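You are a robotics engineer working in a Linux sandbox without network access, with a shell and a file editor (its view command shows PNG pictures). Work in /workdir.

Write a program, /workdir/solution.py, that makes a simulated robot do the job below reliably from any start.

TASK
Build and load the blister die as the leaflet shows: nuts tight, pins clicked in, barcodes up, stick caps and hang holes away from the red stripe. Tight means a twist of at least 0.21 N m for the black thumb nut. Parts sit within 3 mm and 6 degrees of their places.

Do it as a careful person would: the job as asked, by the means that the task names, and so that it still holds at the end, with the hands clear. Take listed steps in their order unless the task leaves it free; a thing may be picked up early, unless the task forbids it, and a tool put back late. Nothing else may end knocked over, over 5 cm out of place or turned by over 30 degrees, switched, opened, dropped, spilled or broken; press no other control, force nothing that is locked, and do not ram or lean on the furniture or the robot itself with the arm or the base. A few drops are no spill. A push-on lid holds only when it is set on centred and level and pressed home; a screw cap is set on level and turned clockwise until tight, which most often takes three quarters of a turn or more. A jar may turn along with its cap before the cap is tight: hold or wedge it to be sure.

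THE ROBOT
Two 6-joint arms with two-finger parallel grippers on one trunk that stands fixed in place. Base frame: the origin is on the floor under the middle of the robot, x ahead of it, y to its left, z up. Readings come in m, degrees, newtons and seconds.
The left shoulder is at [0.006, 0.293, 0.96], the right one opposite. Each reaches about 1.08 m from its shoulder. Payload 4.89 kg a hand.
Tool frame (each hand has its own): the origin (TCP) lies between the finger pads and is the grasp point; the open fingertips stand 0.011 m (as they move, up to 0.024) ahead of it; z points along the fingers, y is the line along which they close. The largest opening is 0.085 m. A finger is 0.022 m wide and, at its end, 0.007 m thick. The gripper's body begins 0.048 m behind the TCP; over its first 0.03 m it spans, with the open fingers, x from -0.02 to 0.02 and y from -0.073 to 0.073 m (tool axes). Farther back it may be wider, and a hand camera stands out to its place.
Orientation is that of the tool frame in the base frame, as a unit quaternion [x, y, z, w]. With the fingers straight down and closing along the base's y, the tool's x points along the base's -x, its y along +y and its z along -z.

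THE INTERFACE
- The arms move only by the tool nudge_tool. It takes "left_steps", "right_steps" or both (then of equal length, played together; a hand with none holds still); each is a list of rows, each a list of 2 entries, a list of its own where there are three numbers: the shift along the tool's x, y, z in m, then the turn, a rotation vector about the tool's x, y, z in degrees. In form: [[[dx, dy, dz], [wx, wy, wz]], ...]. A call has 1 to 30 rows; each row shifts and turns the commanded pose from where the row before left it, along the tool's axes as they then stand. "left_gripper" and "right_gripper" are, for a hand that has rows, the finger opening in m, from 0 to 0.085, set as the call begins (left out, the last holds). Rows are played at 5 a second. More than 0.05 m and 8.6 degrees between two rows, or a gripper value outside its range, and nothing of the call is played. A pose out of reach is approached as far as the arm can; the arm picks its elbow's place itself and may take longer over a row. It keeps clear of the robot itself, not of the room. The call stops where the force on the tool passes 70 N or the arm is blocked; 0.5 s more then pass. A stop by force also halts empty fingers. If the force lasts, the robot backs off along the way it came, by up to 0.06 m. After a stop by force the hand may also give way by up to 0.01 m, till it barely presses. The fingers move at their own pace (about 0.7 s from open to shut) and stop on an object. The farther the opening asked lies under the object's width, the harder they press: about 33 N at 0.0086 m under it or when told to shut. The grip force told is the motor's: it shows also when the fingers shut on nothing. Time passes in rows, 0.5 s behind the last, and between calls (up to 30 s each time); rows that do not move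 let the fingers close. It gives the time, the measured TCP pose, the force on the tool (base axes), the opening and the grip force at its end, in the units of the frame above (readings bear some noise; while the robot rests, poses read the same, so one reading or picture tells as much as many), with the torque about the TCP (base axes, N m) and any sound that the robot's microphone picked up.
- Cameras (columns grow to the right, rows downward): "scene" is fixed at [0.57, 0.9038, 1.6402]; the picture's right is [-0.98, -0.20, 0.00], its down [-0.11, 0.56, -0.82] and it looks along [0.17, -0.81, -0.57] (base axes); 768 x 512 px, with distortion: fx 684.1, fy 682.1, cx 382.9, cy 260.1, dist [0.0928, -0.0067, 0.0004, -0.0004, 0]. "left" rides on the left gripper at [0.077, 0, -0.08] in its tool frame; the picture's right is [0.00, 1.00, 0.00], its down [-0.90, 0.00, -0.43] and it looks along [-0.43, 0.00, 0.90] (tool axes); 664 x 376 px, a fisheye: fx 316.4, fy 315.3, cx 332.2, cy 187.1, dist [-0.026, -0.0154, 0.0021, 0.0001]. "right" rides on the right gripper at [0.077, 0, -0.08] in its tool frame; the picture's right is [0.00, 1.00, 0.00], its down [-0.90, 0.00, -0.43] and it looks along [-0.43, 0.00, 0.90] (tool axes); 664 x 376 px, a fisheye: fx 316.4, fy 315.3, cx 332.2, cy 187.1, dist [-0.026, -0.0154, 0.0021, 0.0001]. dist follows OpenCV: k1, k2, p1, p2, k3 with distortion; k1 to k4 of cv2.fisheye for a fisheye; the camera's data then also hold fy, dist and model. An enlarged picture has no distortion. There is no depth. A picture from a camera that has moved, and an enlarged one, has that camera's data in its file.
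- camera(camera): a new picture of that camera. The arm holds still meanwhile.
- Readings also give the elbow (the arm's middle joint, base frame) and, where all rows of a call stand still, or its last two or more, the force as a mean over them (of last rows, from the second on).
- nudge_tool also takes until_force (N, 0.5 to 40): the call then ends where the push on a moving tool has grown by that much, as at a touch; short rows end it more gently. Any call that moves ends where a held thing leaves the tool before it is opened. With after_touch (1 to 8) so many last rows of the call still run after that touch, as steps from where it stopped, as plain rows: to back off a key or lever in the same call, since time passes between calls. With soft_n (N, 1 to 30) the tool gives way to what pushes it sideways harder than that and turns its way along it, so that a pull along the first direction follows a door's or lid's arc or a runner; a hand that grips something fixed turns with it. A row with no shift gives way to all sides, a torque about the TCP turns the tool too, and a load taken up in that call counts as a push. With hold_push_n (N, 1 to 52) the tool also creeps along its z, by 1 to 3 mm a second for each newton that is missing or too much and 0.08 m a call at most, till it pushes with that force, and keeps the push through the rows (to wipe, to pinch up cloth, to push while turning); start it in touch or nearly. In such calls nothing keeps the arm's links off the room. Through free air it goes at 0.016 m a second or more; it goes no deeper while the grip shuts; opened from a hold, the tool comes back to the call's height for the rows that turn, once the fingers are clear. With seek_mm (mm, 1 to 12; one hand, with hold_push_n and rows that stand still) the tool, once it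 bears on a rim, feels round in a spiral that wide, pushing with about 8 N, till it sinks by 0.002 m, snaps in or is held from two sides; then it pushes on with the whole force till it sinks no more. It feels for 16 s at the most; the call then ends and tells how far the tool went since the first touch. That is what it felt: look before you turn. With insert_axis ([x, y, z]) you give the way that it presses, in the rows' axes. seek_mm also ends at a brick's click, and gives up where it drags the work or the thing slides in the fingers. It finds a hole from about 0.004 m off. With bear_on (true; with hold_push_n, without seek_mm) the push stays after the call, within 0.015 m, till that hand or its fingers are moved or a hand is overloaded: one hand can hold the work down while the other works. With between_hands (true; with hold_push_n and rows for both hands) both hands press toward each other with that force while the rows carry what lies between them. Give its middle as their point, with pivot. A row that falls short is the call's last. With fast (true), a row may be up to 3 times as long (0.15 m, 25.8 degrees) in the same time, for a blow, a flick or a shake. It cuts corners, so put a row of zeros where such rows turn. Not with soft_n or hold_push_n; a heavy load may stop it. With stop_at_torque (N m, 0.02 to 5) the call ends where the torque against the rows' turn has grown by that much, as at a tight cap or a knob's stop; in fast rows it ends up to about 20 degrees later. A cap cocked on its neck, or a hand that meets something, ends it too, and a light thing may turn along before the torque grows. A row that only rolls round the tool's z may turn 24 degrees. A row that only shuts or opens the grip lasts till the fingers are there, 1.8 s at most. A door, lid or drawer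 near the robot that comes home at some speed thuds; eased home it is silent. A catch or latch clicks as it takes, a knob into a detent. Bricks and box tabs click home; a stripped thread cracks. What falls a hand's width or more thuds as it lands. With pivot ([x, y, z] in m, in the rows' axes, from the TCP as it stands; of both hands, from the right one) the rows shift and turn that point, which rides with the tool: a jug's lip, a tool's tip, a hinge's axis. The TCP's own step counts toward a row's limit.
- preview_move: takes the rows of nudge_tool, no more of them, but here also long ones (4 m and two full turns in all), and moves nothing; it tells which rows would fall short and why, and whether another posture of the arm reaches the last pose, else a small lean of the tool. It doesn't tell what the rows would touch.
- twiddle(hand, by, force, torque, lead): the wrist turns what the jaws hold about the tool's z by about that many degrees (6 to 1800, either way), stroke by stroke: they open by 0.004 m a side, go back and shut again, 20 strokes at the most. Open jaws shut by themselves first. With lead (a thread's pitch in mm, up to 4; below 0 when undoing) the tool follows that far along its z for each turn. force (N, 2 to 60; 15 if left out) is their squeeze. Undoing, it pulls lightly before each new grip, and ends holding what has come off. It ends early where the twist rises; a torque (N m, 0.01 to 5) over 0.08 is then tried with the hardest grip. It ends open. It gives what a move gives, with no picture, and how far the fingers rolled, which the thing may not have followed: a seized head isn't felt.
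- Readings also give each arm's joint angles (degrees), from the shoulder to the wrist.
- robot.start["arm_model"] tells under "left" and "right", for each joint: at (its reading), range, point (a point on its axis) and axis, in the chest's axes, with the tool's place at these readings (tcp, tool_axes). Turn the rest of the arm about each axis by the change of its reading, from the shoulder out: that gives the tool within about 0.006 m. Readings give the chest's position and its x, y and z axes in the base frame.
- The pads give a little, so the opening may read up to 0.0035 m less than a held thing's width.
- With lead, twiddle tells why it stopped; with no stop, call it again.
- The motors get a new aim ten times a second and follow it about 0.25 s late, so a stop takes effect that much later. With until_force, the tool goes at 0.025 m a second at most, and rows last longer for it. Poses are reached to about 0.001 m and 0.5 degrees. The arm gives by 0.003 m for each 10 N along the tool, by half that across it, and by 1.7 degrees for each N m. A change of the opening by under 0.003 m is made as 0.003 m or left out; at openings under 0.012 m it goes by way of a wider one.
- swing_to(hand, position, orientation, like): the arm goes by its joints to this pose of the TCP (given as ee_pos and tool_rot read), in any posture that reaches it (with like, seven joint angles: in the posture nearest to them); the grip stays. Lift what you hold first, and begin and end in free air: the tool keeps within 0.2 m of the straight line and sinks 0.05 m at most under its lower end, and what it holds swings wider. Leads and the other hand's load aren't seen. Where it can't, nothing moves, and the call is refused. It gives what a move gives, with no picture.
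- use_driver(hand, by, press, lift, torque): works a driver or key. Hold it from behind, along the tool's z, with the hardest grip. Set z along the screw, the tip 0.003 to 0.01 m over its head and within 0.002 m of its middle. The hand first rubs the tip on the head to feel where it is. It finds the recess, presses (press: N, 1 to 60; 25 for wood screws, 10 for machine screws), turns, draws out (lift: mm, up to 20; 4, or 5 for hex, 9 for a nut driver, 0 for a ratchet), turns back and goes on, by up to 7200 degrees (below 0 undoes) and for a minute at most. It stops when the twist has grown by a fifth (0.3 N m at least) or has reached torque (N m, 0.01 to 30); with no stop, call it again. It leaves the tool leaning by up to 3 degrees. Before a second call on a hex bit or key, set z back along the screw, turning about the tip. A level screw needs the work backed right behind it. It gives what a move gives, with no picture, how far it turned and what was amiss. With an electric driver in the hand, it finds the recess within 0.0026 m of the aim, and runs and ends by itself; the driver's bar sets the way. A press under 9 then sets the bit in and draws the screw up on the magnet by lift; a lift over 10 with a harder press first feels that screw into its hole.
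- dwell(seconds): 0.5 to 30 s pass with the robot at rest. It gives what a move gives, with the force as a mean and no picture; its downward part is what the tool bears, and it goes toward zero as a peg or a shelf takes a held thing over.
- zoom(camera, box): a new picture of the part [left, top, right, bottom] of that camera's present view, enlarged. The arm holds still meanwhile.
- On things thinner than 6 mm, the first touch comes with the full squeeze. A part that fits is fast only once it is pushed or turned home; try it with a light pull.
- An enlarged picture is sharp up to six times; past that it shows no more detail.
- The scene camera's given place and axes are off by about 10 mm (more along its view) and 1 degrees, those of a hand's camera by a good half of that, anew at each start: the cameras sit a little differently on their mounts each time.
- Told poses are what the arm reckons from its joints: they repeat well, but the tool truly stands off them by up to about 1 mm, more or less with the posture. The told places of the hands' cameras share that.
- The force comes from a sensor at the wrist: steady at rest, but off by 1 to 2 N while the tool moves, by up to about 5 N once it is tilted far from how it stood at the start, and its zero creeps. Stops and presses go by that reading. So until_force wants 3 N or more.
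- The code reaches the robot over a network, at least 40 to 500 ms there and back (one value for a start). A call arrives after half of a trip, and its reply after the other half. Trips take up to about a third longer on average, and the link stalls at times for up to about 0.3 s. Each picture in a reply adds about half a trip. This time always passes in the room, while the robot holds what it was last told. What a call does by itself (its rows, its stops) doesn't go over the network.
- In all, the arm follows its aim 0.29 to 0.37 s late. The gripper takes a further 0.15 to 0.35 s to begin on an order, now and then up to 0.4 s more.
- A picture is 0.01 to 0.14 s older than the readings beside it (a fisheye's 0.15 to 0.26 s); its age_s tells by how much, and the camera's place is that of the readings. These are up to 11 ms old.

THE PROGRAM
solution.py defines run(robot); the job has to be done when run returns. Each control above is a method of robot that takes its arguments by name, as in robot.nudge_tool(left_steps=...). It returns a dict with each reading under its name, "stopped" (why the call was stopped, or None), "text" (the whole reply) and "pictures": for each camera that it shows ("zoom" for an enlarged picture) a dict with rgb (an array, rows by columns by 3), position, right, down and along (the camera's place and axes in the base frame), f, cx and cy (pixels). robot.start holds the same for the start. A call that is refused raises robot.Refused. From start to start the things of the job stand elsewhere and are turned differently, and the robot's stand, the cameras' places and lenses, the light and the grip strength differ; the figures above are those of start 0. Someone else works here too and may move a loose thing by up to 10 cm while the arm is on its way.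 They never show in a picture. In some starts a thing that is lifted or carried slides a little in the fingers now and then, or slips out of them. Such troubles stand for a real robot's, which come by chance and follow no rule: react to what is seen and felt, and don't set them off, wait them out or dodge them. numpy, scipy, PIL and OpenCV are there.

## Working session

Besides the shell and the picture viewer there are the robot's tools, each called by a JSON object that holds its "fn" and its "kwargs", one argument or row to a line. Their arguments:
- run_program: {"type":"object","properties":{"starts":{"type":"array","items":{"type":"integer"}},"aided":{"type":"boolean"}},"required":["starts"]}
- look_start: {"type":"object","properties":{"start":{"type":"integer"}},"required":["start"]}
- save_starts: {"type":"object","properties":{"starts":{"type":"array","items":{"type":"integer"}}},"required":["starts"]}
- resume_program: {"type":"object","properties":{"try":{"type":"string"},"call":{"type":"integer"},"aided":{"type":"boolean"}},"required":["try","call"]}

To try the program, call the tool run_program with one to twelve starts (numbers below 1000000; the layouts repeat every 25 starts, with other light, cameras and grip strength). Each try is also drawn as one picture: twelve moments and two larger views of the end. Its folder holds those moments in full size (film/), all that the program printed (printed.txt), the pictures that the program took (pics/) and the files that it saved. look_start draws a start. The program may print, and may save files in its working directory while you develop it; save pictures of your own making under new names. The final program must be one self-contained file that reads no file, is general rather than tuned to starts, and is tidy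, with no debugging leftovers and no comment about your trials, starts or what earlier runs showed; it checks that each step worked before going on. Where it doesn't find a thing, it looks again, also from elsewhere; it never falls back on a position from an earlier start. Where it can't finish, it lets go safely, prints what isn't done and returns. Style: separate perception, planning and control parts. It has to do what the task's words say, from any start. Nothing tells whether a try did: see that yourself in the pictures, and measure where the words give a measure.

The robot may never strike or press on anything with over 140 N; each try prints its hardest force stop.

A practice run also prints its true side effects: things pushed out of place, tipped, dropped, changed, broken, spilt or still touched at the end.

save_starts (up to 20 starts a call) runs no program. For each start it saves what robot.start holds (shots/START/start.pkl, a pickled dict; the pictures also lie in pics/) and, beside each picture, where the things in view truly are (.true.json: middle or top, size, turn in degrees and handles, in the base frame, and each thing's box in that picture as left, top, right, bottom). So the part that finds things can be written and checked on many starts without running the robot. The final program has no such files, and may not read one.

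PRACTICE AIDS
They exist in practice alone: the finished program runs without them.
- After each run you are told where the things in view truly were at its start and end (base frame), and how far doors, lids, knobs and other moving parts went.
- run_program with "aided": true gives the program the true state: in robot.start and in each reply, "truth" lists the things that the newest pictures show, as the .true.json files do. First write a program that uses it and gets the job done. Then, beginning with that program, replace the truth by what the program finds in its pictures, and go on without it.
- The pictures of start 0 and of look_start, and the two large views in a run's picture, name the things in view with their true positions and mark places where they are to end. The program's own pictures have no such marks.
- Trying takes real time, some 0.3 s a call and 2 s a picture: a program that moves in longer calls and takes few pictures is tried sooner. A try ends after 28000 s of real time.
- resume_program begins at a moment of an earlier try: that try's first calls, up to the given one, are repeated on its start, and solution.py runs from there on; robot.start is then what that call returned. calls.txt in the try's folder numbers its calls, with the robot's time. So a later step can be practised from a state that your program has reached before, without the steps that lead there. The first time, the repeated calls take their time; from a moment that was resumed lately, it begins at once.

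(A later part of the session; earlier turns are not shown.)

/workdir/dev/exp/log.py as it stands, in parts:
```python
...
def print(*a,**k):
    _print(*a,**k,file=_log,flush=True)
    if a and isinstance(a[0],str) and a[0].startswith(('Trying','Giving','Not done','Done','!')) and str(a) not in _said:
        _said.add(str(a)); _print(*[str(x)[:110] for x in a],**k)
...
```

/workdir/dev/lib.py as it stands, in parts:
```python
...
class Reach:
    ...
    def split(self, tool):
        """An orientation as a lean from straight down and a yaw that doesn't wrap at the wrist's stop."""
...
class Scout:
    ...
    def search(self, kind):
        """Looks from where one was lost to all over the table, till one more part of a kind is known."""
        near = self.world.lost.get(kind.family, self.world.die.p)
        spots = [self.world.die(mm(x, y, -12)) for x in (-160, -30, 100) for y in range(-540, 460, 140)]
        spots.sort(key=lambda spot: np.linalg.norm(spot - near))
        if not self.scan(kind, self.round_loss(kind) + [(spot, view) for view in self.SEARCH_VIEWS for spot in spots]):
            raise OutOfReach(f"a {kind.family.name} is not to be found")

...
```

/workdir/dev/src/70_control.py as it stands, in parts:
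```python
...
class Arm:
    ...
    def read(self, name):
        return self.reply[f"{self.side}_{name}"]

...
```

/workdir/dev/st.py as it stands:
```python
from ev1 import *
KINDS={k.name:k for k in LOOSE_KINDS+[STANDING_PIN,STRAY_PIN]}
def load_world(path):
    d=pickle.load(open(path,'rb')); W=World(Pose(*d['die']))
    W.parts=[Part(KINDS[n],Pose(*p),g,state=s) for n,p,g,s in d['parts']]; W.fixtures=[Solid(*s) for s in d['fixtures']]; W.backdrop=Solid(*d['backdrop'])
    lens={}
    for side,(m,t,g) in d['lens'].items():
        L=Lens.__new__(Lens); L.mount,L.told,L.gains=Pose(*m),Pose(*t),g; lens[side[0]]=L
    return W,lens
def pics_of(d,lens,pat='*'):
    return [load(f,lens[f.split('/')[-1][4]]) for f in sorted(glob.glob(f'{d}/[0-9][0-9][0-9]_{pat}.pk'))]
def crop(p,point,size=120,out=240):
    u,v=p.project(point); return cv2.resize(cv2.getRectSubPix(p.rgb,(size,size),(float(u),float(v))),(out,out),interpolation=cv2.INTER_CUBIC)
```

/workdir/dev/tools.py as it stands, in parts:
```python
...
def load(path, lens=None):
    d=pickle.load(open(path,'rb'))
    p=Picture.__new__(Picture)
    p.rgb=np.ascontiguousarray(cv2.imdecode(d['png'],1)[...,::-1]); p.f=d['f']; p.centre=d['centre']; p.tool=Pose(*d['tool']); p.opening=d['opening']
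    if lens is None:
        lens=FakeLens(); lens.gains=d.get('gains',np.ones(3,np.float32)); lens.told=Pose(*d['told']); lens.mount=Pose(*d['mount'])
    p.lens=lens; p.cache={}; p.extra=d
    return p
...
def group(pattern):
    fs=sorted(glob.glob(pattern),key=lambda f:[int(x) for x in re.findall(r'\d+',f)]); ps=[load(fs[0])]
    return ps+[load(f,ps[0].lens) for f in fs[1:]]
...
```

```bash
cd /workdir/dev; for s in 62 64 69 70 73 84 85; do echo == $s; grep -n "push \|Trying\|Giving" ../runs/025_start$s/log.txt | cut -c1-230 | head -24; done
```

```text
== 62
85:Trying again: the right arm was stopped in row 4 (right hand): the held thing left the tool; the commanded pose is now the measured one
108:Trying again: a riser bar doesn't go over the studs
112:Trying again: something lies where a riser bar is to be laid down
116:Trying again: something lies where a riser bar is to be laid down
146:Trying again: no riser bar could be taken
160:Trying again: no riser bar could be taken
169:Giving up: a riser bar is not to be found
== 64
69:Giving up: no guide pin can be reached
145:  push held [(9, 6.7), (14, 5.9), (19, 4.9), (19, 0.7), (1, 0.7)] 0.7 True
155:  push held [(14, 4.1), (14, -0.1), (0, -0.1)] -0.1 True
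165:  push held [(9, 6.0), (15, 5.6), (19, 4.3), (23, 2.5), (21, -2.2), (-1, -2.2)] -2.2 True
175:  push held [(14, 3.4), (15, -0.1), (0, -0.1)] -0.1 True
185:  push held [(9, 4.4), (10, 0.9), (1, 0.9)] 0.9 True
190:Giving up: no guide pin can be reached
== 69
151:  push held [(6, 5.7), (11, 4.3), (10, -0.1), (0, -0.1)] -0.1 True
160:  push held [(6, 5.4), (12, 5.0), (18, 4.4), (21, 3.1), (23, 1.8), (24, -2.2), (-1, -2.1)] -2.1 False
162:  push top [(6, 2.2), (12, 2.1), (19, 2.0), (25, 1.8), (29, 1.4), (36, 1.3), (41, 1.1), (48, 1.1), (54, 0.9), (2, 1.8)] 1.8 False
166:Trying again: a guide pin doesn't click in
175:  push held [(15, 5.5), (20, 4.2), (23, 3.2), (25, -0.0), (28, -2.1), (-1, -2.0)] -2.0 False
177:  push top [(6, 1.9), (12, 1.8), (18, 1.7), (23, 1.5), (29, 1.4), (35, 1.2), (41, 1.1), (47, 0.9), (53, 0.8), (2, 2.3)] 2.3 False
181:Trying again: a guide pin doesn't click in
189:  push held [(7, 6.3), (13, 6.3), (19, 5.6), (23, 4.4), (23, 1.4), (23, -2.1), (2, -1.4)] -1.4 False
191:  push top [(0, -3.6)] -3.6 False
201:Trying again: a standing guide pin doesn't sit where it should
224:  push held [(7, 5.7), (12, 5.2), (17, 4.6), (20, 2.9), (23, 1.3), (24, -2.1), (-1, -2.0)] -2.0 False
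226:  push top [(6, 1.7), (13, 1.6), (19, 1.5), (23, 1.4), (29, 1.3), (36, 1.2), (42, 1.1), (48, 0.9), (54, 0.9), (1, 1.3)] 1.3 False
228:Trying again: a guide pin doesn't click in
236:  push held [(6, 6.6), (13, 6.6), (17, 5.9), (21, 4.8), (22, 0.8), (23, -2.0), (26, -3.8), (2, -2.6)] -2.6 False
238:  push top [(-1, -4.6)] -4.6 False
248:Trying again: a standing guide pin doesn't sit where it should
271:  push held [(13, 5.2), (16, 4.0), (22, 3.0), (24, 0.7), (24, -3.7), (-2, -3.7)] -3.7 False
273:  push top [(5, 2.0), (12, 1.9), (18, 1.7), (24, 1.6), (29, 1.4), (36, 0.9), (42, 0.6), (48, 0.5), (52, 0.5), (2, 1.0)] 1.0 False
275:Trying again: a guide pin doesn't click in
283:  push held [(7, 6.0), (13, 5.9), (18, 5.7), (22, 4.4), (22, 0.3), (22, -3.0), (2, -1.6)] -1.6 False
285:  push top [(0, -3.3)] -3.3 False
295:Trying again: a standing guide pin doesn't sit where it should
318:  push held [(6, 5.9), (12, 5.6), (16, 4.5), (20, 3.3), (24, 1.8), (24, -2.3), (-1, -2.3)] -2.3 False
320:  push top [(6, 1.9), (12, 1.7), (19, 1.6), (25, 1.5), (29, 1.4), (35, 1.3), (42, 1.3), (47, 1.1), (53, 0.8), (1, 2.1)] 2.1 False
== 70
138:Trying again: no guide pin could be taken
201:Trying again: no guide pin could be taken
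263:Trying again: no guide pin could be taken
326:Trying again: no guide pin could be taken
388:Trying again: no guide pin could be taken
451:Trying again: no guide pin could be taken
513:Trying again: no guide pin could be taken
576:Trying again: no guide pin could be taken
645:  push held [(7, 5.3), (12, 4.4), (18, 3.6), (24, 3.1), (24, -0.6), (28, -2.6), (-1, -2.6)] -2.6 False
647:  push top [(7, 4.3), (14, 4.2), (21, 4.1), (28, 3.9), (35, 3.8), (40, 3.5), (47, 3.4), (54, 3.4), (3, 3.8)] 3.8 False
649:Trying again: a guide pin doesn't click in
657:  push held [(7, 6.5), (13, 5.4), (18, 4.9), (24, 4.5), (26, 1.8), (26, -2.7), (-1, -2.7)] -2.7 False
659:  push top [(7, 4.3), (15, 4.2), (22, 4.1), (28, 4.2), (35, 4.0), (42, 3.9), (47, 3.5), (54, 3.3), (3, 3.7)] 3.7 False
661:Trying again: a guide pin doesn't click in
669:  push held [(8, 6.6), (14, 5.7), (19, 4.9), (25, 4.1), (25, 1.1), (25, -2.7), (-1, -2.7)] -2.7 False
671:  push top [(7, 4.3), (15, 4.2), (22, 4.1), (29, 4.0), (34, 3.9), (40, 3.7), (47, 3.4), (54, 3.4), (2, 4.2)] 4.2 False
673:Trying again: a guide pin doesn't click in
681:  push held [(7, 6.4), (12, 5.4), (18, 4.1), (24, 3.6), (26, 0.4), (26, -2.6), (0, -2.6)] -2.6 False
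683:  push top [(7, 4.3), (14, 4.2), (22, 4.0), (28, 3.8), (35, 3.6), (40, 3.4), (47, 3.2), (54, 3.1), (2, 3.6)] 3.6 False
685:Trying again: a guide pin doesn't click in
694:  push held [(6, 6.6), (12, 5.6), (17, 5.0), (23, 4.1), (23, -0.4), (0, -0.4)] -0.4 True
704:  push held [(8, 5.0), (13, 4.0), (13, 0.2), (0, 0.2)] 0.2 True
714:  push held [(9, 4.9), (11, 1.8), (16, 0.2), (2, 0.2)] 0.2 True
723:  push held [(8, 6.2), (16, 5.6), (20, 3.9), (24, 2.2), (25, -0.9), (30, -2.8), (-1, -2.8)] -2.8 False
== 73
114:Trying again: the right arm fell short of its aim
142:  push held [(6, 5.7), (12, 4.5), (17, 3.9), (17, -0.6), (0, -0.6)] -0.6 True
151:  push held [(6, 6.3), (12, 6.0), (17, 4.3), (21, 3.8), (24, 1.7), (24, -2.2), (-1, -2.2)] -2.2 False
153:  push top [(6, 3.5), (13, 3.4), (19, 3.3), (25, 3.2), (30, 2.9), (36, 2.9), (42, 2.7), (49, 2.6), (55, 2.3), (2, 3.3)] 3.3 False
156:Trying again: a guide pin doesn't click in
165:  push held [(7, 6.2), (13, 5.9), (17, 4.3), (22, 3.9), (24, 1.2), (27, -1.3), (30, -2.8), (1, -2.8)] -2.8 False
167:  push top [(6, 3.8), (13, 3.6), (19, 3.5), (23, 3.4), (29, 3.3), (36, 3.0), (42, 2.9), (48, 2.7), (53, 2.5), (2, 3.7)] 3.7 False
170:Trying again: a guide pin doesn't click in
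179:  push held [(14, 4.5), (19, 4.2), (23, 3.6), (26, 0.9), (30, -0.4), (31, -4.0), (0, -4.1)] -4.1 False
181:  push top [(0, -3.5)] -3.5 False
191:Trying again: a standing guide pin doesn't sit where it should
213:  push held [(7, 6.4), (13, 6.0), (17, 4.4), (22, 3.6), (24, 1.5), (24, -2.3), (0, -2.3)] -2.3 False
216:  push top [(6, 3.0), (12, 2.8), (19, 2.8), (25, 2.7), (30, 2.7), (36, 2.6), (41, 1.7), (46, 0.0), (2, 0.7)] 0.7 True
226:  push held [(10, 1.9), (17, 1.8), (22, 1.3), (24, -1.4), (24, -5.1), (1, -5.1)] -5.1 False
228:  push top [(6, 7.9), (13, 7.9), (20, 7.8), (26, 7.8), (33, 7.7), (40, 7.7), (47, 7.6), (53, 7.6), (1, 8.0)] 8.0 False
231:Trying again: a guide pin doesn't click in
240:  push held [(12, 3.7), (11, -0.2), (-1, -0.2)] -0.2 True
250:  push held [(8, 5.7), (13, 4.3), (18, 3.3), (18, -0.9), (-1, -0.9)] -0.9 True
260:  push held [(7, 5.5), (12, 4.4), (13, 0.1), (0, 0.1)] 0.1 True
270:  push held [(7, 4.5), (8, 1.6), (13, -0.1), (-1, -0.1)] -0.1 True
282:Trying again: the right arm was stopped in row 2 (right hand): the held thing left the tool; the commanded pose is now the measured one
305:Trying again: the right arm was stopped in row 2 (right hand): the held thing left the tool; the commanded pose is now the measured one
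350:Trying again: a card doesn't go into its nest
== 84
153:  push held [(8, 6.2), (14, 5.9), (19, 4.4), (24, 3.6), (22, -1.5), (1, -1.5)] -1.5 True
163:  push held [(7, 5.2), (12, 4.5), (13, 0.8), (1, 0.8)] 0.8 True
173:  push held [(7, 5.9), (12, 5.0), (18, 3.8), (17, -0.2), (0, -0.2)] -0.2 True
183:  push held [(15, 4.4), (15, 0.0), (0, 0.0)] 0.0 True
193:  push held [(8, 6.3), (14, 5.7), (19, 4.3), (18, -0.5), (1, -0.5)] -0.5 True
203:  push held [(8, 5.7), (13, 4.3), (13, -0.0), (1, -0.0)] -0.0 True
215:Trying again: the right arm was stopped in row 2 (right hand): the held thing left the tool; the commanded pose is now the measured one
252:Trying again: a glue stick doesn't go into its nest
263:Trying again: a glue stick doesn't go into its nest
== 85
77:Trying again: the left arm was stopped in row 13 (left hand): the held thing left the tool; the commanded pose is now the measured one
150:Trying again: a thumb nut has slipped out of the fingers
190:Trying again: no thumb nut could be taken
204:Trying again: no thumb nut could be taken
218:Trying again: no thumb nut could be taken
232:Trying again: no thumb nut could be taken
246:Trying again: no thumb nut could be taken
260:Trying again: no thumb nut could be taken
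274:Trying again: no thumb nut could be taken
288:Trying again: no thumb nut could be taken
```

```bash
cd /workdir/dev; cat src/35_parts.py
```

```text
# ----------------------------------------------------------------------------
# Perception: what the die and its parts look like
#
# The die's origin lies on the base plate, midway between the studs; its x axis points away from the red stripe,
# and so does each part's in the finished die. Flat parts have their origin in the middle of the top face, round
# ones on their axis. A pin's x axis runs from the shank to the tip, its origin is at the shoulder.
# ----------------------------------------------------------------------------

STUDS = [mm(0, -104, 0), mm(0, 104, 0)]
NESTS = [mm(0, -35.8, 0), mm(0, 35.8, 0)]
PIN_HOLES = [mm(81.8, -35.8, 0), mm(81.8, 35.8, 0), mm(45, 0, 0),
             mm(-45, -71.6, 0), mm(-45, 0, 0), mm(-45, 71.6, 0)]
RACK_HOLES = [mm(-155.55, y, 0) for y in range(-90, 91, 36)]

PIN_UPRIGHT = Pose(mm(0, 0, 0), turn(vec(0, -90, 0)))
PIN_HEAD = turned_corners([(0, 5.9), (12.5, 5.9), (18.8, 3.2)])
PIN_MIDDLE = mm(8.5, 0, 0)
PIN_SHANK = turned_corners([(-8, 1.6), (-6, 2.7), (0, 2.7)])


def die_outline(eye):
    plate = rectangle_edges("red", mm(5.7, 0, -0.6), mm(180, 236), 5 * MM)
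    holes = [circle_edges("light", hole, 3.25 * MM, 12, inward=True) for hole in RACK_HOLES]
    rack = [line_edges("red", mm(-175.5, -109, 0), mm(-175.5, 109, 0), vec(-1, 0, 0), 5 * MM)] * int(eye[0] > -0.17)
    return rectangle_edges("red", mm(-77.5, 0, 0.45), mm(6.4, 119.5)) + plate[:1] + plate[2:] + holes + rack


def board_outline(eye):
    edges = rectangle_edges("red", mm(-79, 0, 0), mm(5.9, 120.2), 4 * MM)
    for nest in NESTS:
        edges += rectangle_edges("red", nest, mm(134.4, 50.7), 4 * MM)
    edges += [circle_edges("light", hole, 4.3 * MM, 16, inward=True) for hole in STUDS]
    return edges + [circle_edges("light", hole, 3.05 * MM, 8, inward=True) for hole in PIN_HOLES]


def riser_outline(eye):
    rim = silhouette("red", box_corners(mm(-75, -12.2, -24), mm(75, 12.2, 0)), eye, 4 * MM)
    lit = rim.points[:, 2] > -0.1 * MM
    return ([rim.only(lit), rim.only(~lit).rising("light")]
            + [circle_edges("light", mm(x, 0, 0), 4.2 * MM, 20, inward=True) for x in (-55, 0, 55)])


def nut_outline(eye):
    return [circle_edges("light", mm(0, 0, 0), 6.2 * MM, 32), circle_edges("red", mm(0, 0, 0), 13.8 * MM, 32)]


def pin_outline(eye):
    shank = silhouette("red", PIN_SHANK, eye, 1 * MM)
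    bare = shank.points[:, 0] < min(-1.0 * MM, -5.9 * MM * eye[0] / np.hypot(eye[1], eye[2]))
    return [silhouette("yellow", PIN_HEAD, eye, 1.7 * MM), silhouette("red", PIN_HEAD, eye, 1.9 * MM),
            shank.only(bare)]


def blister_outline(eye):
    return (rectangle_edges("white", mm(0, 0, 0), mm(134, 50), 4 * MM)
            + rectangle_edges("red", mm(0, 0, 0), mm(134.4, 50.4), 8 * MM))


def stick_outline(eye):
    return (flank_edges("yellow", -19 * MM, 20 * MM, 12.5 * MM, eye)
            + flank_edges("red", 26 * MM, 51 * MM, 11.6 * MM, eye)
            + flank_edges("white", -51 * MM, -39 * MM, 12.3 * MM, eye)
            + [band_edges("yellow", 20.7 * MM, 12.4 * MM, eye), band_edges("light", 24 * MM, 11.8 * MM, eye)])


def card_outline(eye):
    edge = rectangle_edges("white", mm(0, 0, 0), mm(150.5, 58.5), 3 * MM)
    band = rectangle_edges("yellow", mm(50.4, 0, 0), mm(18, 56), 2 * MM)
    return edge + band[:2]


def standing_pin_outline(eye):
    return [silhouette("yellow", PIN_UPRIGHT(PIN_HEAD), eye, 1.2 * MM)]


def stray_pin_outline(eye):
    return [silhouette("yellow", PIN_HEAD, eye, 1.2 * MM)]


def round_solid(low, high, radius):
    """An upright cylinder, made of three boxes."""
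    slat = Solid.of((vec(-0.87 * radius, -radius / 2, low), vec(0.87 * radius, radius / 2, high)))
    return Solid.union(slat.at(Pose.level(0, 0, 0, yaw)) for yaw in (0, 60, 120))


@dataclass(frozen=True)
class Patch:
    """The patch of colour that gives a part away: its middle, length and width in mm, and the way it runs."""
    colour: str
    middle: tuple
    length: float
    width: float
    yaw: float = 0.0


@dataclass(frozen=True, eq=False)
class Kind:
    name: str
    count: int
    outline: object
    solid: Solid
    height: float               # of the origin over the surface that the part lies on
    period: float               # the turn about z after which it is the same; 0 if it is round
    patch: Patch = None
    perch: Solid = None         # the block that it is laid out on, if any
    rolls: bool = False
    small: bool = False
    good: float = 0.62          # the least share of its outline that has to be found
    lying: "Kind" = None        # the kind that it is when it lies on the table, if that is another

    @property
    def family(self):
        return self.lying or self


DIE = Kind("base plate", 1, die_outline, Solid.union(
    [Solid.of((mm(-84.5, -118, -12), mm(96, 118, 0)), (mm(-12, -137, -12), mm(12, 137, -4)),
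              (mm(-176, -109.5, -12), mm(-135.5, 109.5, 0)))]
    + [Solid.of((at + mm(-4, -4, 0), at + mm(4, 4, 45)), (at + mm(-59, -4, 0), at + mm(59, 4, 9))) for at in STUDS]),
    12 * MM, 360, Patch("red", (-77.5, 0, 0), 120, 6, 90), good=0.45)
BOARD = Kind("nest board", 1, board_outline, Solid.of(
    (mm(-84, -118, -10), mm(96, -53.8, 0)), (mm(-84, -17.8, -10), mm(96, 17.8, 0)),
    (mm(-84, 53.8, -10), mm(96, 118, 0)), (mm(-84, -118, -10), mm(-60, 118, 0)), (mm(60, -118, -10), mm(96, 118, 0))),
    10 * MM, 360, Patch("red", (-79, 0, 0), 120, 6, 90), perch=Solid.of(
        (mm(-3, -80, -30), mm(13, 80, -10)),
        (mm(-67, -93, -30), mm(78, -77, -10)), (mm(-67, 77, -30), mm(78, 93, -10))))
RISER = Kind("riser bar", 2, riser_outline, Solid.of((mm(-75, -12, -24), mm(75, 12, 0))),
             24 * MM, 180, Patch("brown", (0, 0, -6), 150, 30))
CARD = Kind("card", 2, card_outline, Solid.of((mm(-75, -29, -1), mm(75, 29, 0))),
            0.7 * MM, 360, Patch("yellow", (50.4, 0, 0), 58, 18, 90),
            perch=Solid.of((mm(-51.5, -16.5, -18.7), mm(51.5, 16.5, -0.7))), good=0.7)
BLISTER = Kind("blister", 2, blister_outline, Solid.of(
    (mm(-67, -25, -1), mm(67, 25, 0)), (mm(-58, -17, -31), mm(58, 17, 0))), 31 * MM, 180, good=0.75)
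STICK = Kind("glue stick", 2, stick_outline, Solid.of((mm(-52.5, -12, -12), mm(52.5, 12, 12))),
             12 * MM, 360, Patch("yellow", (-3, 0, 7), 47, 24), rolls=True)
NUT = Kind("thumb nut", 2, nut_outline, round_solid(-16 * MM, 0.0, 14 * MM),
           16 * MM, 0, Patch("yellow", (0, 0, 0), 11, 11), small=True)
PIN = Kind("guide pin", 6, pin_outline, Solid.of(
    (mm(0, -6, -6), mm(13, 6, 6)), (mm(13, -4.5, -4.5), mm(19, 4.5, 4.5)), (mm(-8, -3, -3), mm(0, 3, 3))),
    6 * MM, 360, Patch("yellow", (8.5, 0, 0), 18, 11), rolls=True, small=True)
STANDING_PIN = Kind("standing guide pin", 6, standing_pin_outline, Solid.union(
    [round_solid(0.0, 19 * MM, 6 * MM), Solid.of((mm(-2.7, -2.7, -8), mm(2.7, 2.7, 0)))]),
    0.0, 0, small=True, good=0.5, lying=PIN)
STRAY_PIN = Kind("stray guide pin", 6, stray_pin_outline, PIN.solid, 6 * MM, 360, small=True, good=0.45, lying=PIN)
BUILT_DIE = Solid.of((mm(-84.5, -118, 0), mm(96, 118, 68)))
PLAIN_KINDS = [BOARD, RISER, CARD, STICK, BLISTER, NUT]         # one picture tells these, wherever they lie
LOOSE_KINDS = PLAIN_KINDS + [PIN]
```

```bash
cd /workdir/dev; cat show.py; python3 show.py ../runs/025_start63 4 1.0 087 088 090 091 092 093 098 099 100 104 105 106
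```

```text
from st import *
import sys
# usage: show.py rundir cols scale pattern...
d='/workdir/runs/'+sys.argv[1]; ims=[]
for pat in sys.argv[4:]:
    for f in sorted(glob.glob(f'{d}/{pat}*.pk')):
        p=load(f); im=p.rgb.copy()
        if 'kind' in p.extra:
            k={**KINDS,'base plate':DIE}[p.extra['kind']]; im=draw(p,Pose(*p.extra['pose']),k.outline)
        im=cv2.resize(im,(664,664)); cv2.putText(im,f.split('/')[-1][:-3],(5,25),0,0.8,(255,255,255),2); ims.append(im)
sheet('a.png',ims,int(sys.argv[2]),float(sys.argv[3]))
```

View /workdir/out/a.png

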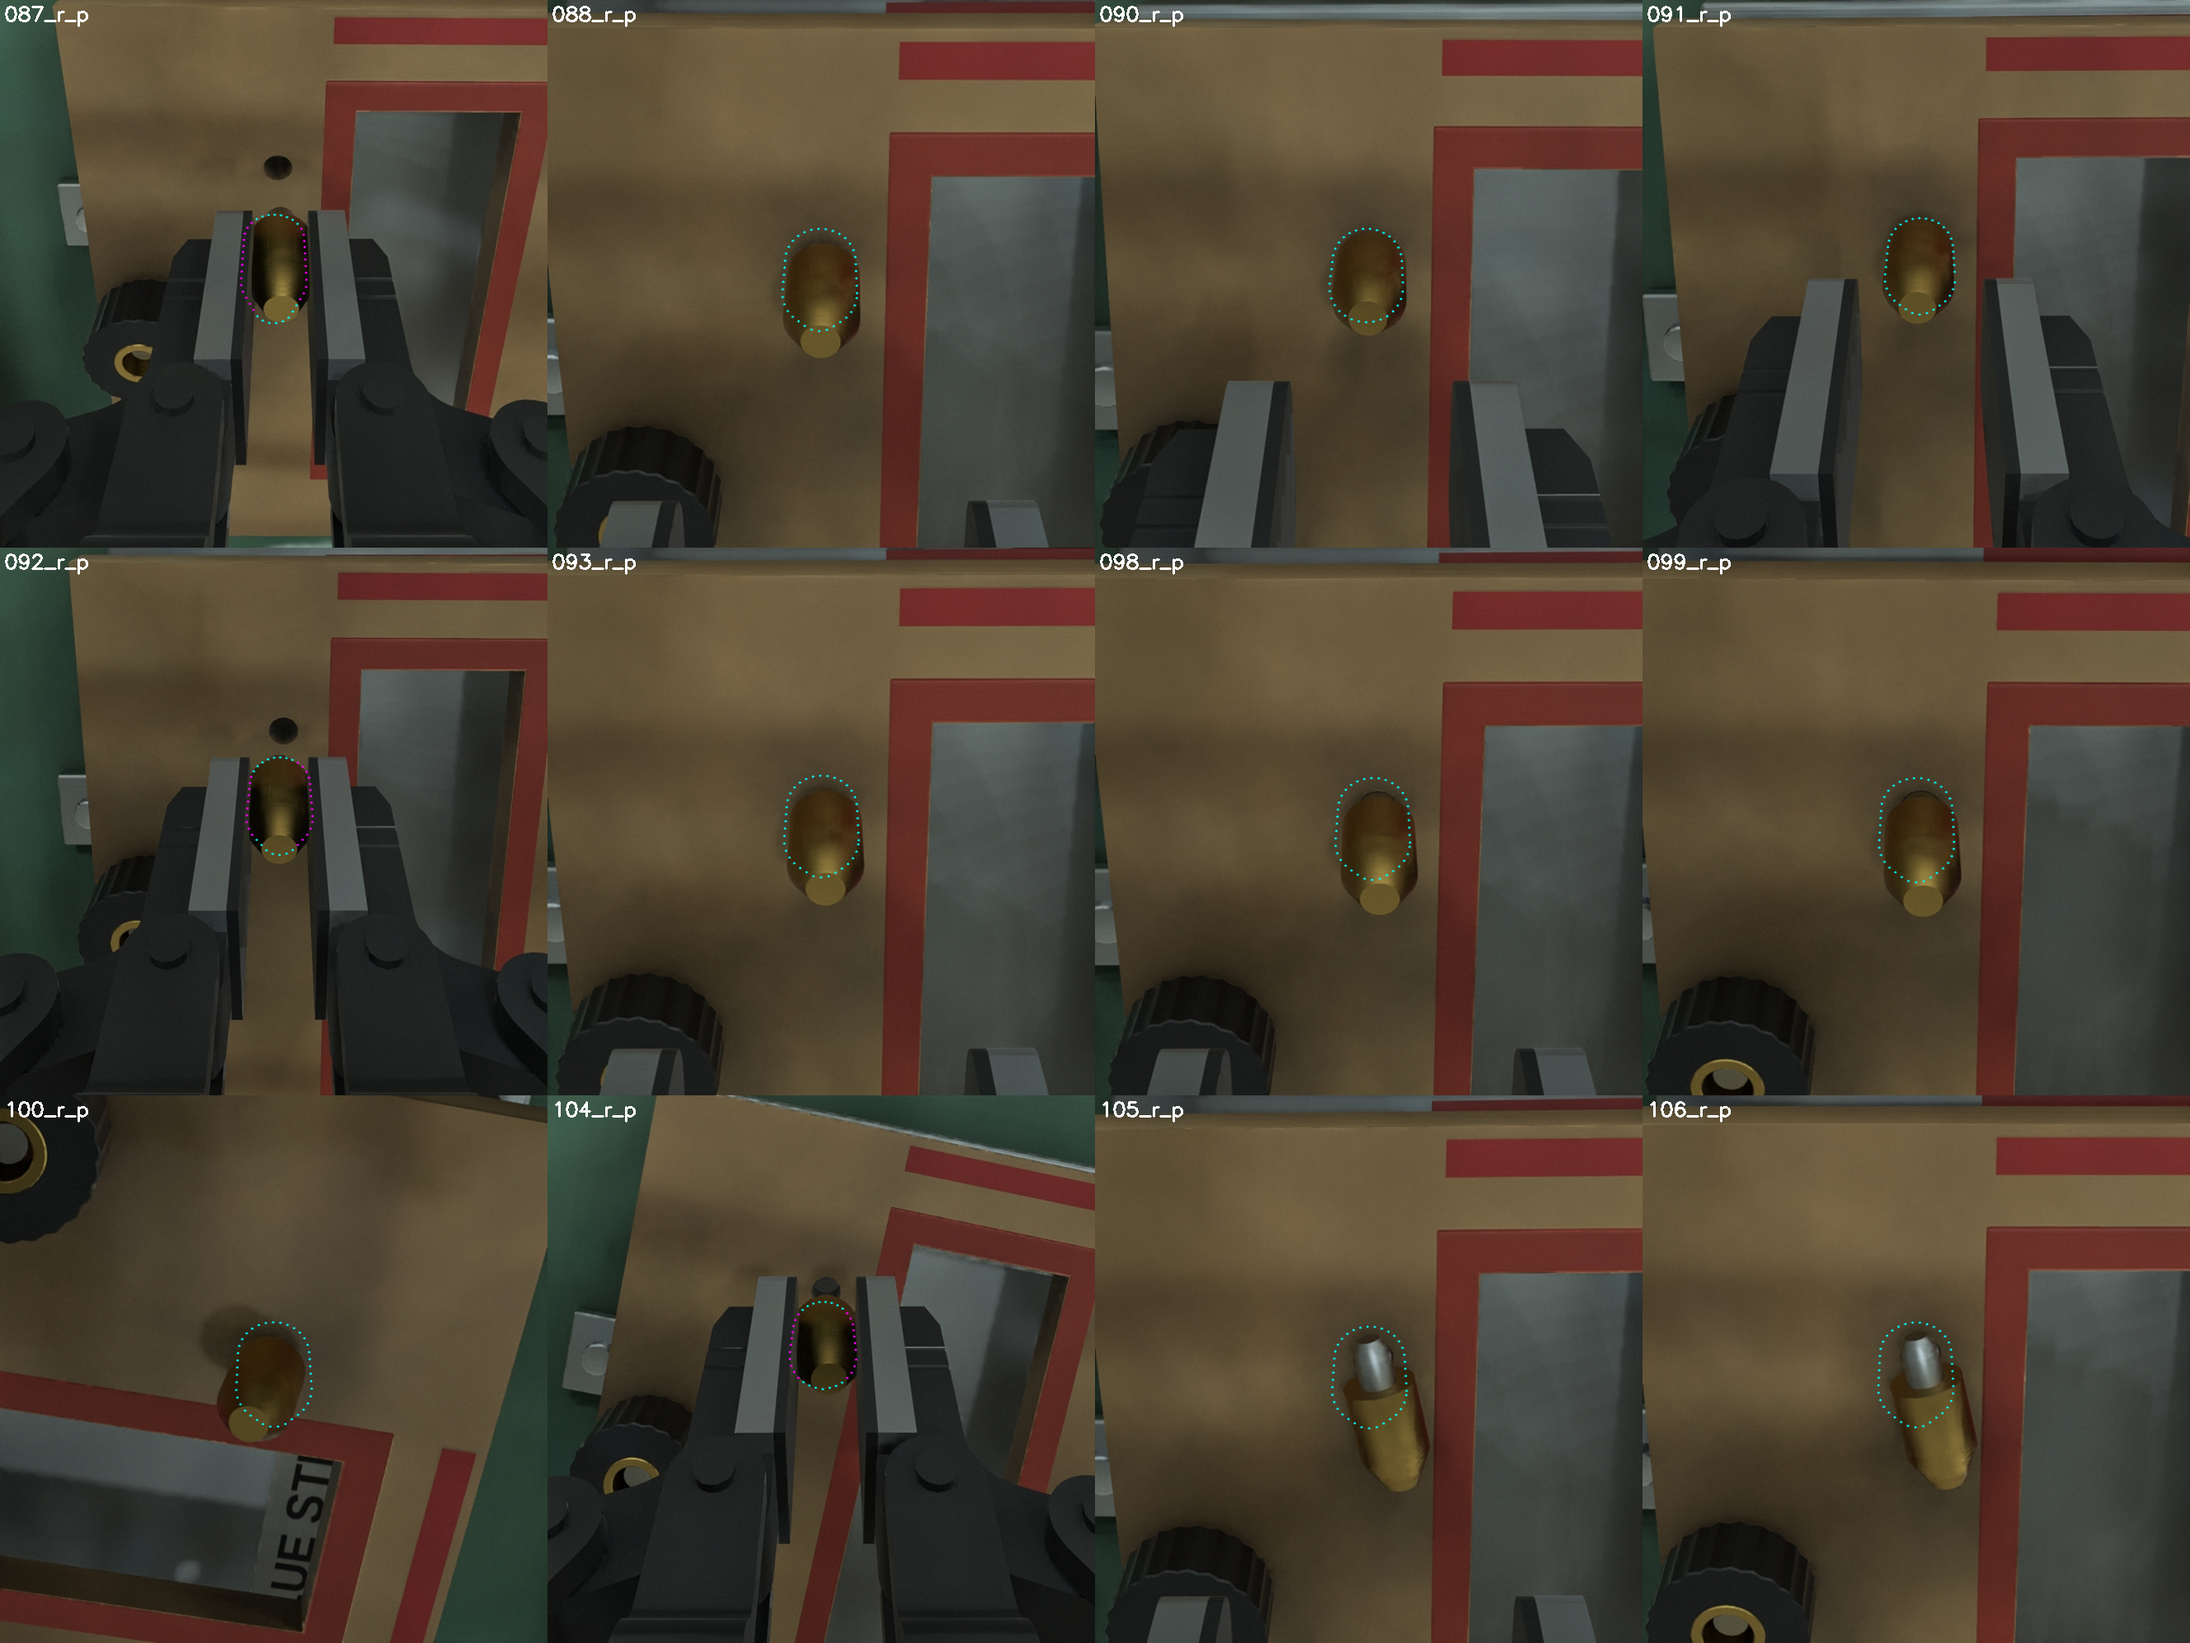

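```bash
cd /workdir/dev; for d in ../runs/020_start*; do echo -n "$(basename $d): "; python3 - $d <<'E'
import sys,re
L=open(sys.argv[1]+'/log.txt').read().split('\n') if True else []
out=[]
for i,l in enumerate(L):
    if l.startswith('take standing'):
        fs=[]
        for m in L[i+1:i+14]:
            if m.startswith(('take','=')): break
            r=re.search(r'feel t=\S+ d=\[(.*?)\].*F=\[(.*?)\]',m)
            if r: fs.append((float(r.group(1).split()[2]),[float(x) for x in r.group(2).split()]))
            if 'snap' in m: fs.append('snap')
        out.append(' '.join(str(f if f=='snap' else (f[0],round(f[1][2]))) for f in fs[1:]))
print(' | '.join(out))
E
done 2>&1 | cut -c1-400; grep -n "" ../runs/025_start63/calls.txt | awk -F'[ :]+' '1' | sed -n '1,3p'; grep -n "11[0-9][0-9]\.[0-9]" ../runs/025_start63/calls.txt | cut -c1-150 | head -40
```

```text
020_start50: (4.3, 9) snap (14.4, 23) | (5.8, 8) snap (14.5, 26) |  |  | (4.4, 1) snap (14.7, 26) | (5.5, 1) snap (14.6, 27)
020_start51:  | (6.1, 0) snap (15.1, 25) | (6.2, 0) snap (15.1, 23) | (6.3, 0) snap (15.3, 25) | (4.5, 0) snap (15.0, 28) | (6.0, 0) snap (15.5, 1)
020_start52:  | (5.2, 1) snap (14.6, 26) | (6.6, 0) snap (15.0, 26) | (4.6, 9) snap (15.2, 28) | (4.6, 10) snap (15.1, 2) | (5.7, 0) snap (14.8, 2)
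020_start53: (5.9, 3) snap (15.2, 4) | (6.1, 2) (14.9, 24) | (5.6, 2) (14.8, 27) | (5.7, 1) snap (14.8, 2) | (4.8, 10) (15.0, 30) | (5.0, 2) (15.0, 28)
020_start54: (6.1, 2) snap (15.2, 28) | (4.9, 9) snap (14.7, 27) | (4.7, 9) snap (14.8, 28) | (6.0, 1) snap (15.0, 33) | (5.6, 2) snap (14.7, 30) | (4.5, 0) snap (14.9, 30)
020_start55: (5.9, 1) snap (14.0, 3) | (5.8, 9) (13.8, 24) | (4.9, 9) (13.5, 24) | (6.0, 1) (18.0, 3) | (4.5, 8) (13.7, 29) | (5.4, 10) (13.8, 29)
020_start56: (5.8, 2) snap (14.8, 1) | (5.7, 2) snap (14.2, 1) | (6.0, 1) snap (14.8, 4) | (4.3, 2) (14.4, 28) | (5.8, 2) (14.3, 28) | (5.9, 2) (14.6, 30)
020_start57: (4.9, 0) snap (14.2, 25) | (5.8, 1) snap (14.7, 27) | (6.1, 0) snap (14.4, 27) | (6.6, -1) snap (14.4, 31) | (5.9, 0) snap (13.9, 28) | (4.8, 1) snap (14.4, 29)
1:1 2.9 s nudge_tool
2:2 6.0 s nudge_tool
3:3 6.4 s zoom
605:605 1100.5 s nudge_tool
606:606 1101.9 s nudge_tool
607:607 1103.4 s nudge_tool
608:608 1104.9 s nudge_tool
609:609 1105.2 s zoom
610:610 1107.7 s nudge_tool
611:611 1109.6 s nudge_tool
612:612 1111.0 s nudge_tool
613:613 1112.9 s nudge_tool
614:614 1113.4 s preview_move
615:615 1116.0 s nudge_tool
616:616 1116.4 s zoom
617:617 1118.0 s nudge_tool
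618:618 1119.5 s nudge_tool
619:619 1120.9 s nudge_tool
620:620 1122.4 s nudge_tool
621:621 1124.2 s nudge_tool
622:622 1125.7 s nudge_tool
623:623 1127.2 s nudge_tool
624:624 1128.7 s nudge_tool
625:625 1130.2 s nudge_tool
626:626 1131.6 s nudge_tool
627:627 1133.2 s nudge_tool
628:628 1135.2 s nudge_tool
629:629 1136.7 s nudge_tool
630:630 1138.5 s nudge_tool
631:631 1138.9 s preview_move
632:632 1140.6 s nudge_tool
633:633 1142.3 s nudge_tool
634:634 1143.7 s nudge_tool
635:635 1145.2 s nudge_tool
636:636 1146.7 s nudge_tool
637:637 1148.7 s nudge_tool
638:638 1150.2 s nudge_tool
639:639 1151.6 s nudge_tool
640:640 1153.2 s nudge_tool
641:641 1154.7 s nudge_tool
642:642 1156.1 s nudge_tool
643:643 1157.5 s nudge_tool
644:644 1159.0 s nudge_tool
```

```bash
cd /workdir/dev; python3 - <<'E'
from st import *
p=load('/workdir/runs/025_start63/105_r_p.pk'); im=p.rgb
h,w=im.shape[:2]; print(h,w)
c=im[int(h*0.38):int(h*0.75),int(w*0.38):int(w*0.7)]
c=cv2.resize(c,None,fx=4,fy=4,interpolation=cv2.INTER_CUBIC)
c=np.clip(c*1.6,0,255).astype('uint8')
cv2.imwrite('/workdir/out/a.png',c[...,::-1])
E
cat src/55_grips.py
```

```text
664 664

# ----------------------------------------------------------------------------
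# Planning: grips
# ----------------------------------------------------------------------------

PLAY = 6 * MM                   # how much wider than a part the fingers stand before they shut and after they let go
HOVER = 60 * MM                 # how high over a grip the hand looks, and how far it then moves straight down and up
LAST_LOOK = 25 * MM             # the height of its last look on the way down
CAMERA = mm(77, 0, -80)


@dataclass(frozen=True, eq=False)
class Grip:
    tool: Pose                  # in the part's frame
    width: float                # of the part between the pads
    shut: float                 # the opening asked for while it is held
    cost: float
    exact: bool = True          # otherwise it only serves to lay the part somewhere else
    grounded: bool = False      # whether the fingertips go down till they touch what the part lies on


def pinch(point, depth, width, yaw, tilt):
    """The tool pose whose pads are centred on a level line through `point` and reach `depth` below it."""
    side, slope = np.sign(tilt), np.radians(abs(tilt))
    chord = min(0.022 / np.cos(slope), depth / max(np.sin(slope) * np.cos(slope), 1e-9))
    top = vec(0.011 * side, 0, fingertip(width) - depth / np.cos(slope))
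    on_pad = top + chord / 2 * vec(-side * np.cos(slope), 0, np.sin(slope))
    return hand_pose(point, yaw, tilt) @ Pose(-on_pad, np.eye(3))


def pinches(width, squeeze, points, depths, yaws, tilts, **traits):
    """Grips in all combinations; lengths are in mm, and each table maps its choices to their costs."""
    return [Grip(pinch(mm(*point), depth * MM, width * MM, yaw, tilt), width * MM, (width - squeeze) * MM,
                 points[point] + depths[depth] + yaws[yaw] + tilts[tilt], **traits)
            for point, depth, yaw, tilt in product(points, depths, yaws, tilts)]


def along(z, costs):
    """Points on a part's length at height `z`, to either side of its middle."""
    return {(side * x, 0, z): cost for x, cost in costs.items() for side in (1, -1)}


def racking_grips():
    """Grips on a lying pin that leave most of its shank free."""
    grips = pinches(11.8, 11, {(0, 0, 0): 0}, {5.9: 0}, {180: 0}, {12: 0.2, 16: 0, 20: 0.2, 24: 0.8}, grounded=True)
    starts = [Solid.of(*hand_boxes(grip.width)[:1]).at(grip.tool).corners[:, 0].min() for grip in grips]
    return [replace(grip, tool=grip.tool.shifted(vec(-2.5 * MM - start, 0, 0))) for grip, start in zip(grips, starts)]


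def skew_grips():
    """Grips on a lying pin at any angle, which get it away from a wall."""
    grips, corners = [], np.concatenate([PIN_HEAD, PIN_SHANK]) / MM
    for yaw in (yaw for yaw in np.arange(0, 360, 7.5) if yaw % 15 == 0 or abs(wrap(yaw, 180)) > 60):
        ahead, across = heading(yaw), heading(yaw + 90)
        low, high = (corners @ across).min(), (corners @ across).max()
        skew = abs(wrap(yaw, 180))
        middle = (low + high) / 2 * across + 5.4 * ahead[0] * ahead
        points = {tuple(middle + shift * ahead): 1 + abs(shift) / 4 + (2.5 if 0 < skew < 80 else skew / 60)
                  for shift in (0, -3, 3, -5.5, 5.5, -7.5, 7.5)}
        grips += pinches(high - low, high - low - 0.8, points, {5.9: 0}, {yaw: 0}, SLANTS, exact=False, grounded=True)
    return grips


EITHER_WAY = {0: 0, 180: 0}
SLANTS = {tilt: abs(tilt) / 20 for tilt in (0, 10, -10, 20, -20, 28, -30, -40)}
GRIPS = {
    RISER: pinches(24, 12, along(-12, {0: 0, 20: 1.5}), {7: 0, -2: 2}, EITHER_WAY, SLANTS),
    BOARD: pinches(35.6, 12, {(7, 0, -5): 0}, {3.5: 0}, EITHER_WAY, SLANTS),
    NUT: pinches(28, 12, {(0, 0, -8): 0, (0, 0, -2): 2, **along(-8, {5: 3})}, {4.5: 0}, {0: 0}, SLANTS),
    STANDING_PIN: pinches(11.8, 11, {(0, 0, 8): 0}, {5: 0}, {0: 0}, SLANTS),
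    STRAY_PIN: skew_grips(),
    STICK: pinches(24, 4, {(0, 0, 0): 0}, {3.5: 0}, EITHER_WAY, SLANTS),
    BLISTER: pinches(50, 6, along(-0.5, {0: 0, 15: 1}), {6.5: 0}, EITHER_WAY, SLANTS),
    CARD: pinches(58, 2.2, along(-0.3, {0: 0, 15: 1, 26: 2.5}), {5.5: 0}, EITHER_WAY, SLANTS),
}
GRIPS[PIN] = racking_grips() + GRIPS[STRAY_PIN]
# The shut fingertips on a standing pin's flat tip.
PRESSES = [Grip(hand_pose(mm(0, 0, 18.8 + 3.2 * np.tan(np.radians(abs(tilt)))), 0, tilt).backed(fingertip(0.0)),
                0.0, 0.0, 5 * cost) for tilt, cost in SLANTS.items()]


def likenesses(kind, pose):
    """The poses at which a part can be handled as if it were at `pose`, each with the cost of doing so."""
    if kind is STICK:
        return [(pose @ Pose(vec(0, 0, 0), turn(vec(roll, 0, 0))), abs(roll) / 14) for roll in (0, 10, -10, 20, -20)]
    if kind is STRAY_PIN:
        return [(Pose.level(*pose(PIN_MIDDLE), pose.yaw) @ Pose.level(*-PIN_MIDDLE), 0.0)]
    upright = kind.period == 0 or abs(pose.R[2, 0]) > 0.9
    return [(Pose(pose.p, spin(yaw) @ pose.R), 0.0) for yaw in range(0, 360, 12 if upright else kind.period)]


def way_out(kind, pose, obstacles):
    """The least shift that gets a flat part out from under what overhangs it; none if nothing does."""
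    solid = kind.solid.at(pose)
    roof = obstacles.above(solid.corners[:, 2].max())
    column = solid.grown(UP * HOVER / 2).shifted(UP * HOVER / 2)
    if not kind.small and column.clearance(roof) < 2 * MM:
        shifts = sorted(product(range(5, 50, 5), range(0, 360, 30)), key=lambda s: s[0] + abs(wrap(s[1], 180)) / 10)
        for shift in (distance * MM * heading(pose.yaw + angle) + UP * 3 * MM for distance, angle in shifts):
            if column.shifted(shift).clearance(roof) > 4 * MM and solid.shifted(shift).clearance(obstacles) > 2 * MM:
                return shift
    return vec(0, 0, 0)


@dataclass(frozen=True, eq=False)
class Stance:
    """A grip on a part that stands at `pose`, from where it can rise after the shift `exit`."""
    grip: Grip
    pose: Pose
    exit: np.ndarray
    cost: float

    @property
    def tool(self):
        return self.pose @ self.grip.tool


class Site:
    """A place of a part, with the ways in which one arm can hold it there. Some parts may be thought away."""

    def __init__(self, reach, world, kind, pose, *without, grips=None):
        self.reach, self.kind, self.pose = reach, kind, pose
        self.table, self.obstacles = world.table, world.obstacles(*without).near(pose.p, 0.5)
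        self.grips = sorted(grips or GRIPS[kind], key=lambda grip: grip.cost)
        self.poses, self.exit, self.known = likenesses(kind, pose), way_out(kind, pose, self.obstacles), {}

    @classmethod
    def source(cls, reach, world, part, *without, grips=None):
        return cls(reach, world, part.kind, part.pose, part, *without, grips=grips)

    @classmethod
    def seat(cls, reach, world, kind, pose):
        return cls(reach, world, kind, pose, grips=[grip for grip in GRIPS[kind] if grip.exact])

    def stance(self, grip):
        """The cheapest stance with this grip, or None."""
        if grip not in self.known:
            self.known[grip] = next(self.stances(grip), None)
        return self.known[grip]

    def first_stance(self):
        """The cheapest stance with the cheapest grip that has one, or None."""
        return next(filter(None, map(self.stance, self.grips)), None)

    def stances(self, grip):
        """The stances with this grip from which the hand can rise, the cheapest first."""
        hand, clear = Solid.of(*hand_boxes(grip.width + PLAY)), []
        for stance in sorted(self.within_reach(grip), key=lambda stance: stance.cost):
            while clear and clear[0].cost <= stance.cost:
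                yield clear.pop(0)
            gap = self.gap(hand, stance)
            if gap > 0.8 * MM:
                blind = self.obstacles.hides(stance.pose.p + UP * 4 * MM, stance.tool.raised(LAST_LOOK)(CAMERA))
                clear.append(replace(stance, cost=stance.cost + max(0.0, 2 - gap / (3 * MM)) + 1.5 * blind))
                clear.sort(key=lambda stance: stance.cost)
        yield from clear

    @property
    def rises(self):
        """Where the hand gets to, from a stance, on its way down and up."""
        starts = [vec(0, 0, 0)] + [self.exit] * bool(self.exit.any())
        return [start + UP * rise for rise in (0, HOVER, HOVER / 3) for start in starts]

    def within_reach(self, grip):
        for pose, cost in self.poses:
            tool = pose @ grip.tool
            margin = min(self.reach.margin(tool.shifted(rise)) for rise in self.rises)
            if margin > 3 * MM:
                roll = abs(self.reach.solve(tool)[1])
                yield Stance(grip, pose, self.exit, cost + roll / 180 + max(0.0, 1 - margin / (25 * MM)))

    def gap(self, hand, stance):
        """The least gap to other things on the way to and from a stance; 0 if the table is in the way."""
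        hand, gap = self.reach.with_wrist(hand, stance.tool.raised(stance.grip.grounded * MM)), 1.0
        if hand.clearance(self.table) < 0.8 * MM:
            return 0.0
        for rise in self.rises:
            if gap > 0:
                gap = min(gap, hand.shifted(rise).clearance(self.obstacles))
        return gap


@dataclass(frozen=True, eq=False)
class Transfer:
    """One arm takes a part at one site and sets it down at another."""
    pick: Stance
    target: Site
    cost: float


def plan_transfer(source, target, failed=()):
    """The cheapest transfer between two sites of one arm, or None; grips that have failed cost more."""
    best, shared = None, set(source.grips)
    for grip in (grip for grip in target.grips if grip in shared):
        if best and grip.cost >= best.cost:
            break
        first, second = sorted((source, target), key=lambda site: grip not in site.known)
        if first.stance(grip) and second.stance(grip):
            pick, place = source.stance(grip), target.stance(grip)
            transfer = Transfer(pick, target, grip.cost + pick.cost + place.cost + failed.count(grip))
            if not best or transfer.cost < best.cost:
                best = transfer
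    return best
```

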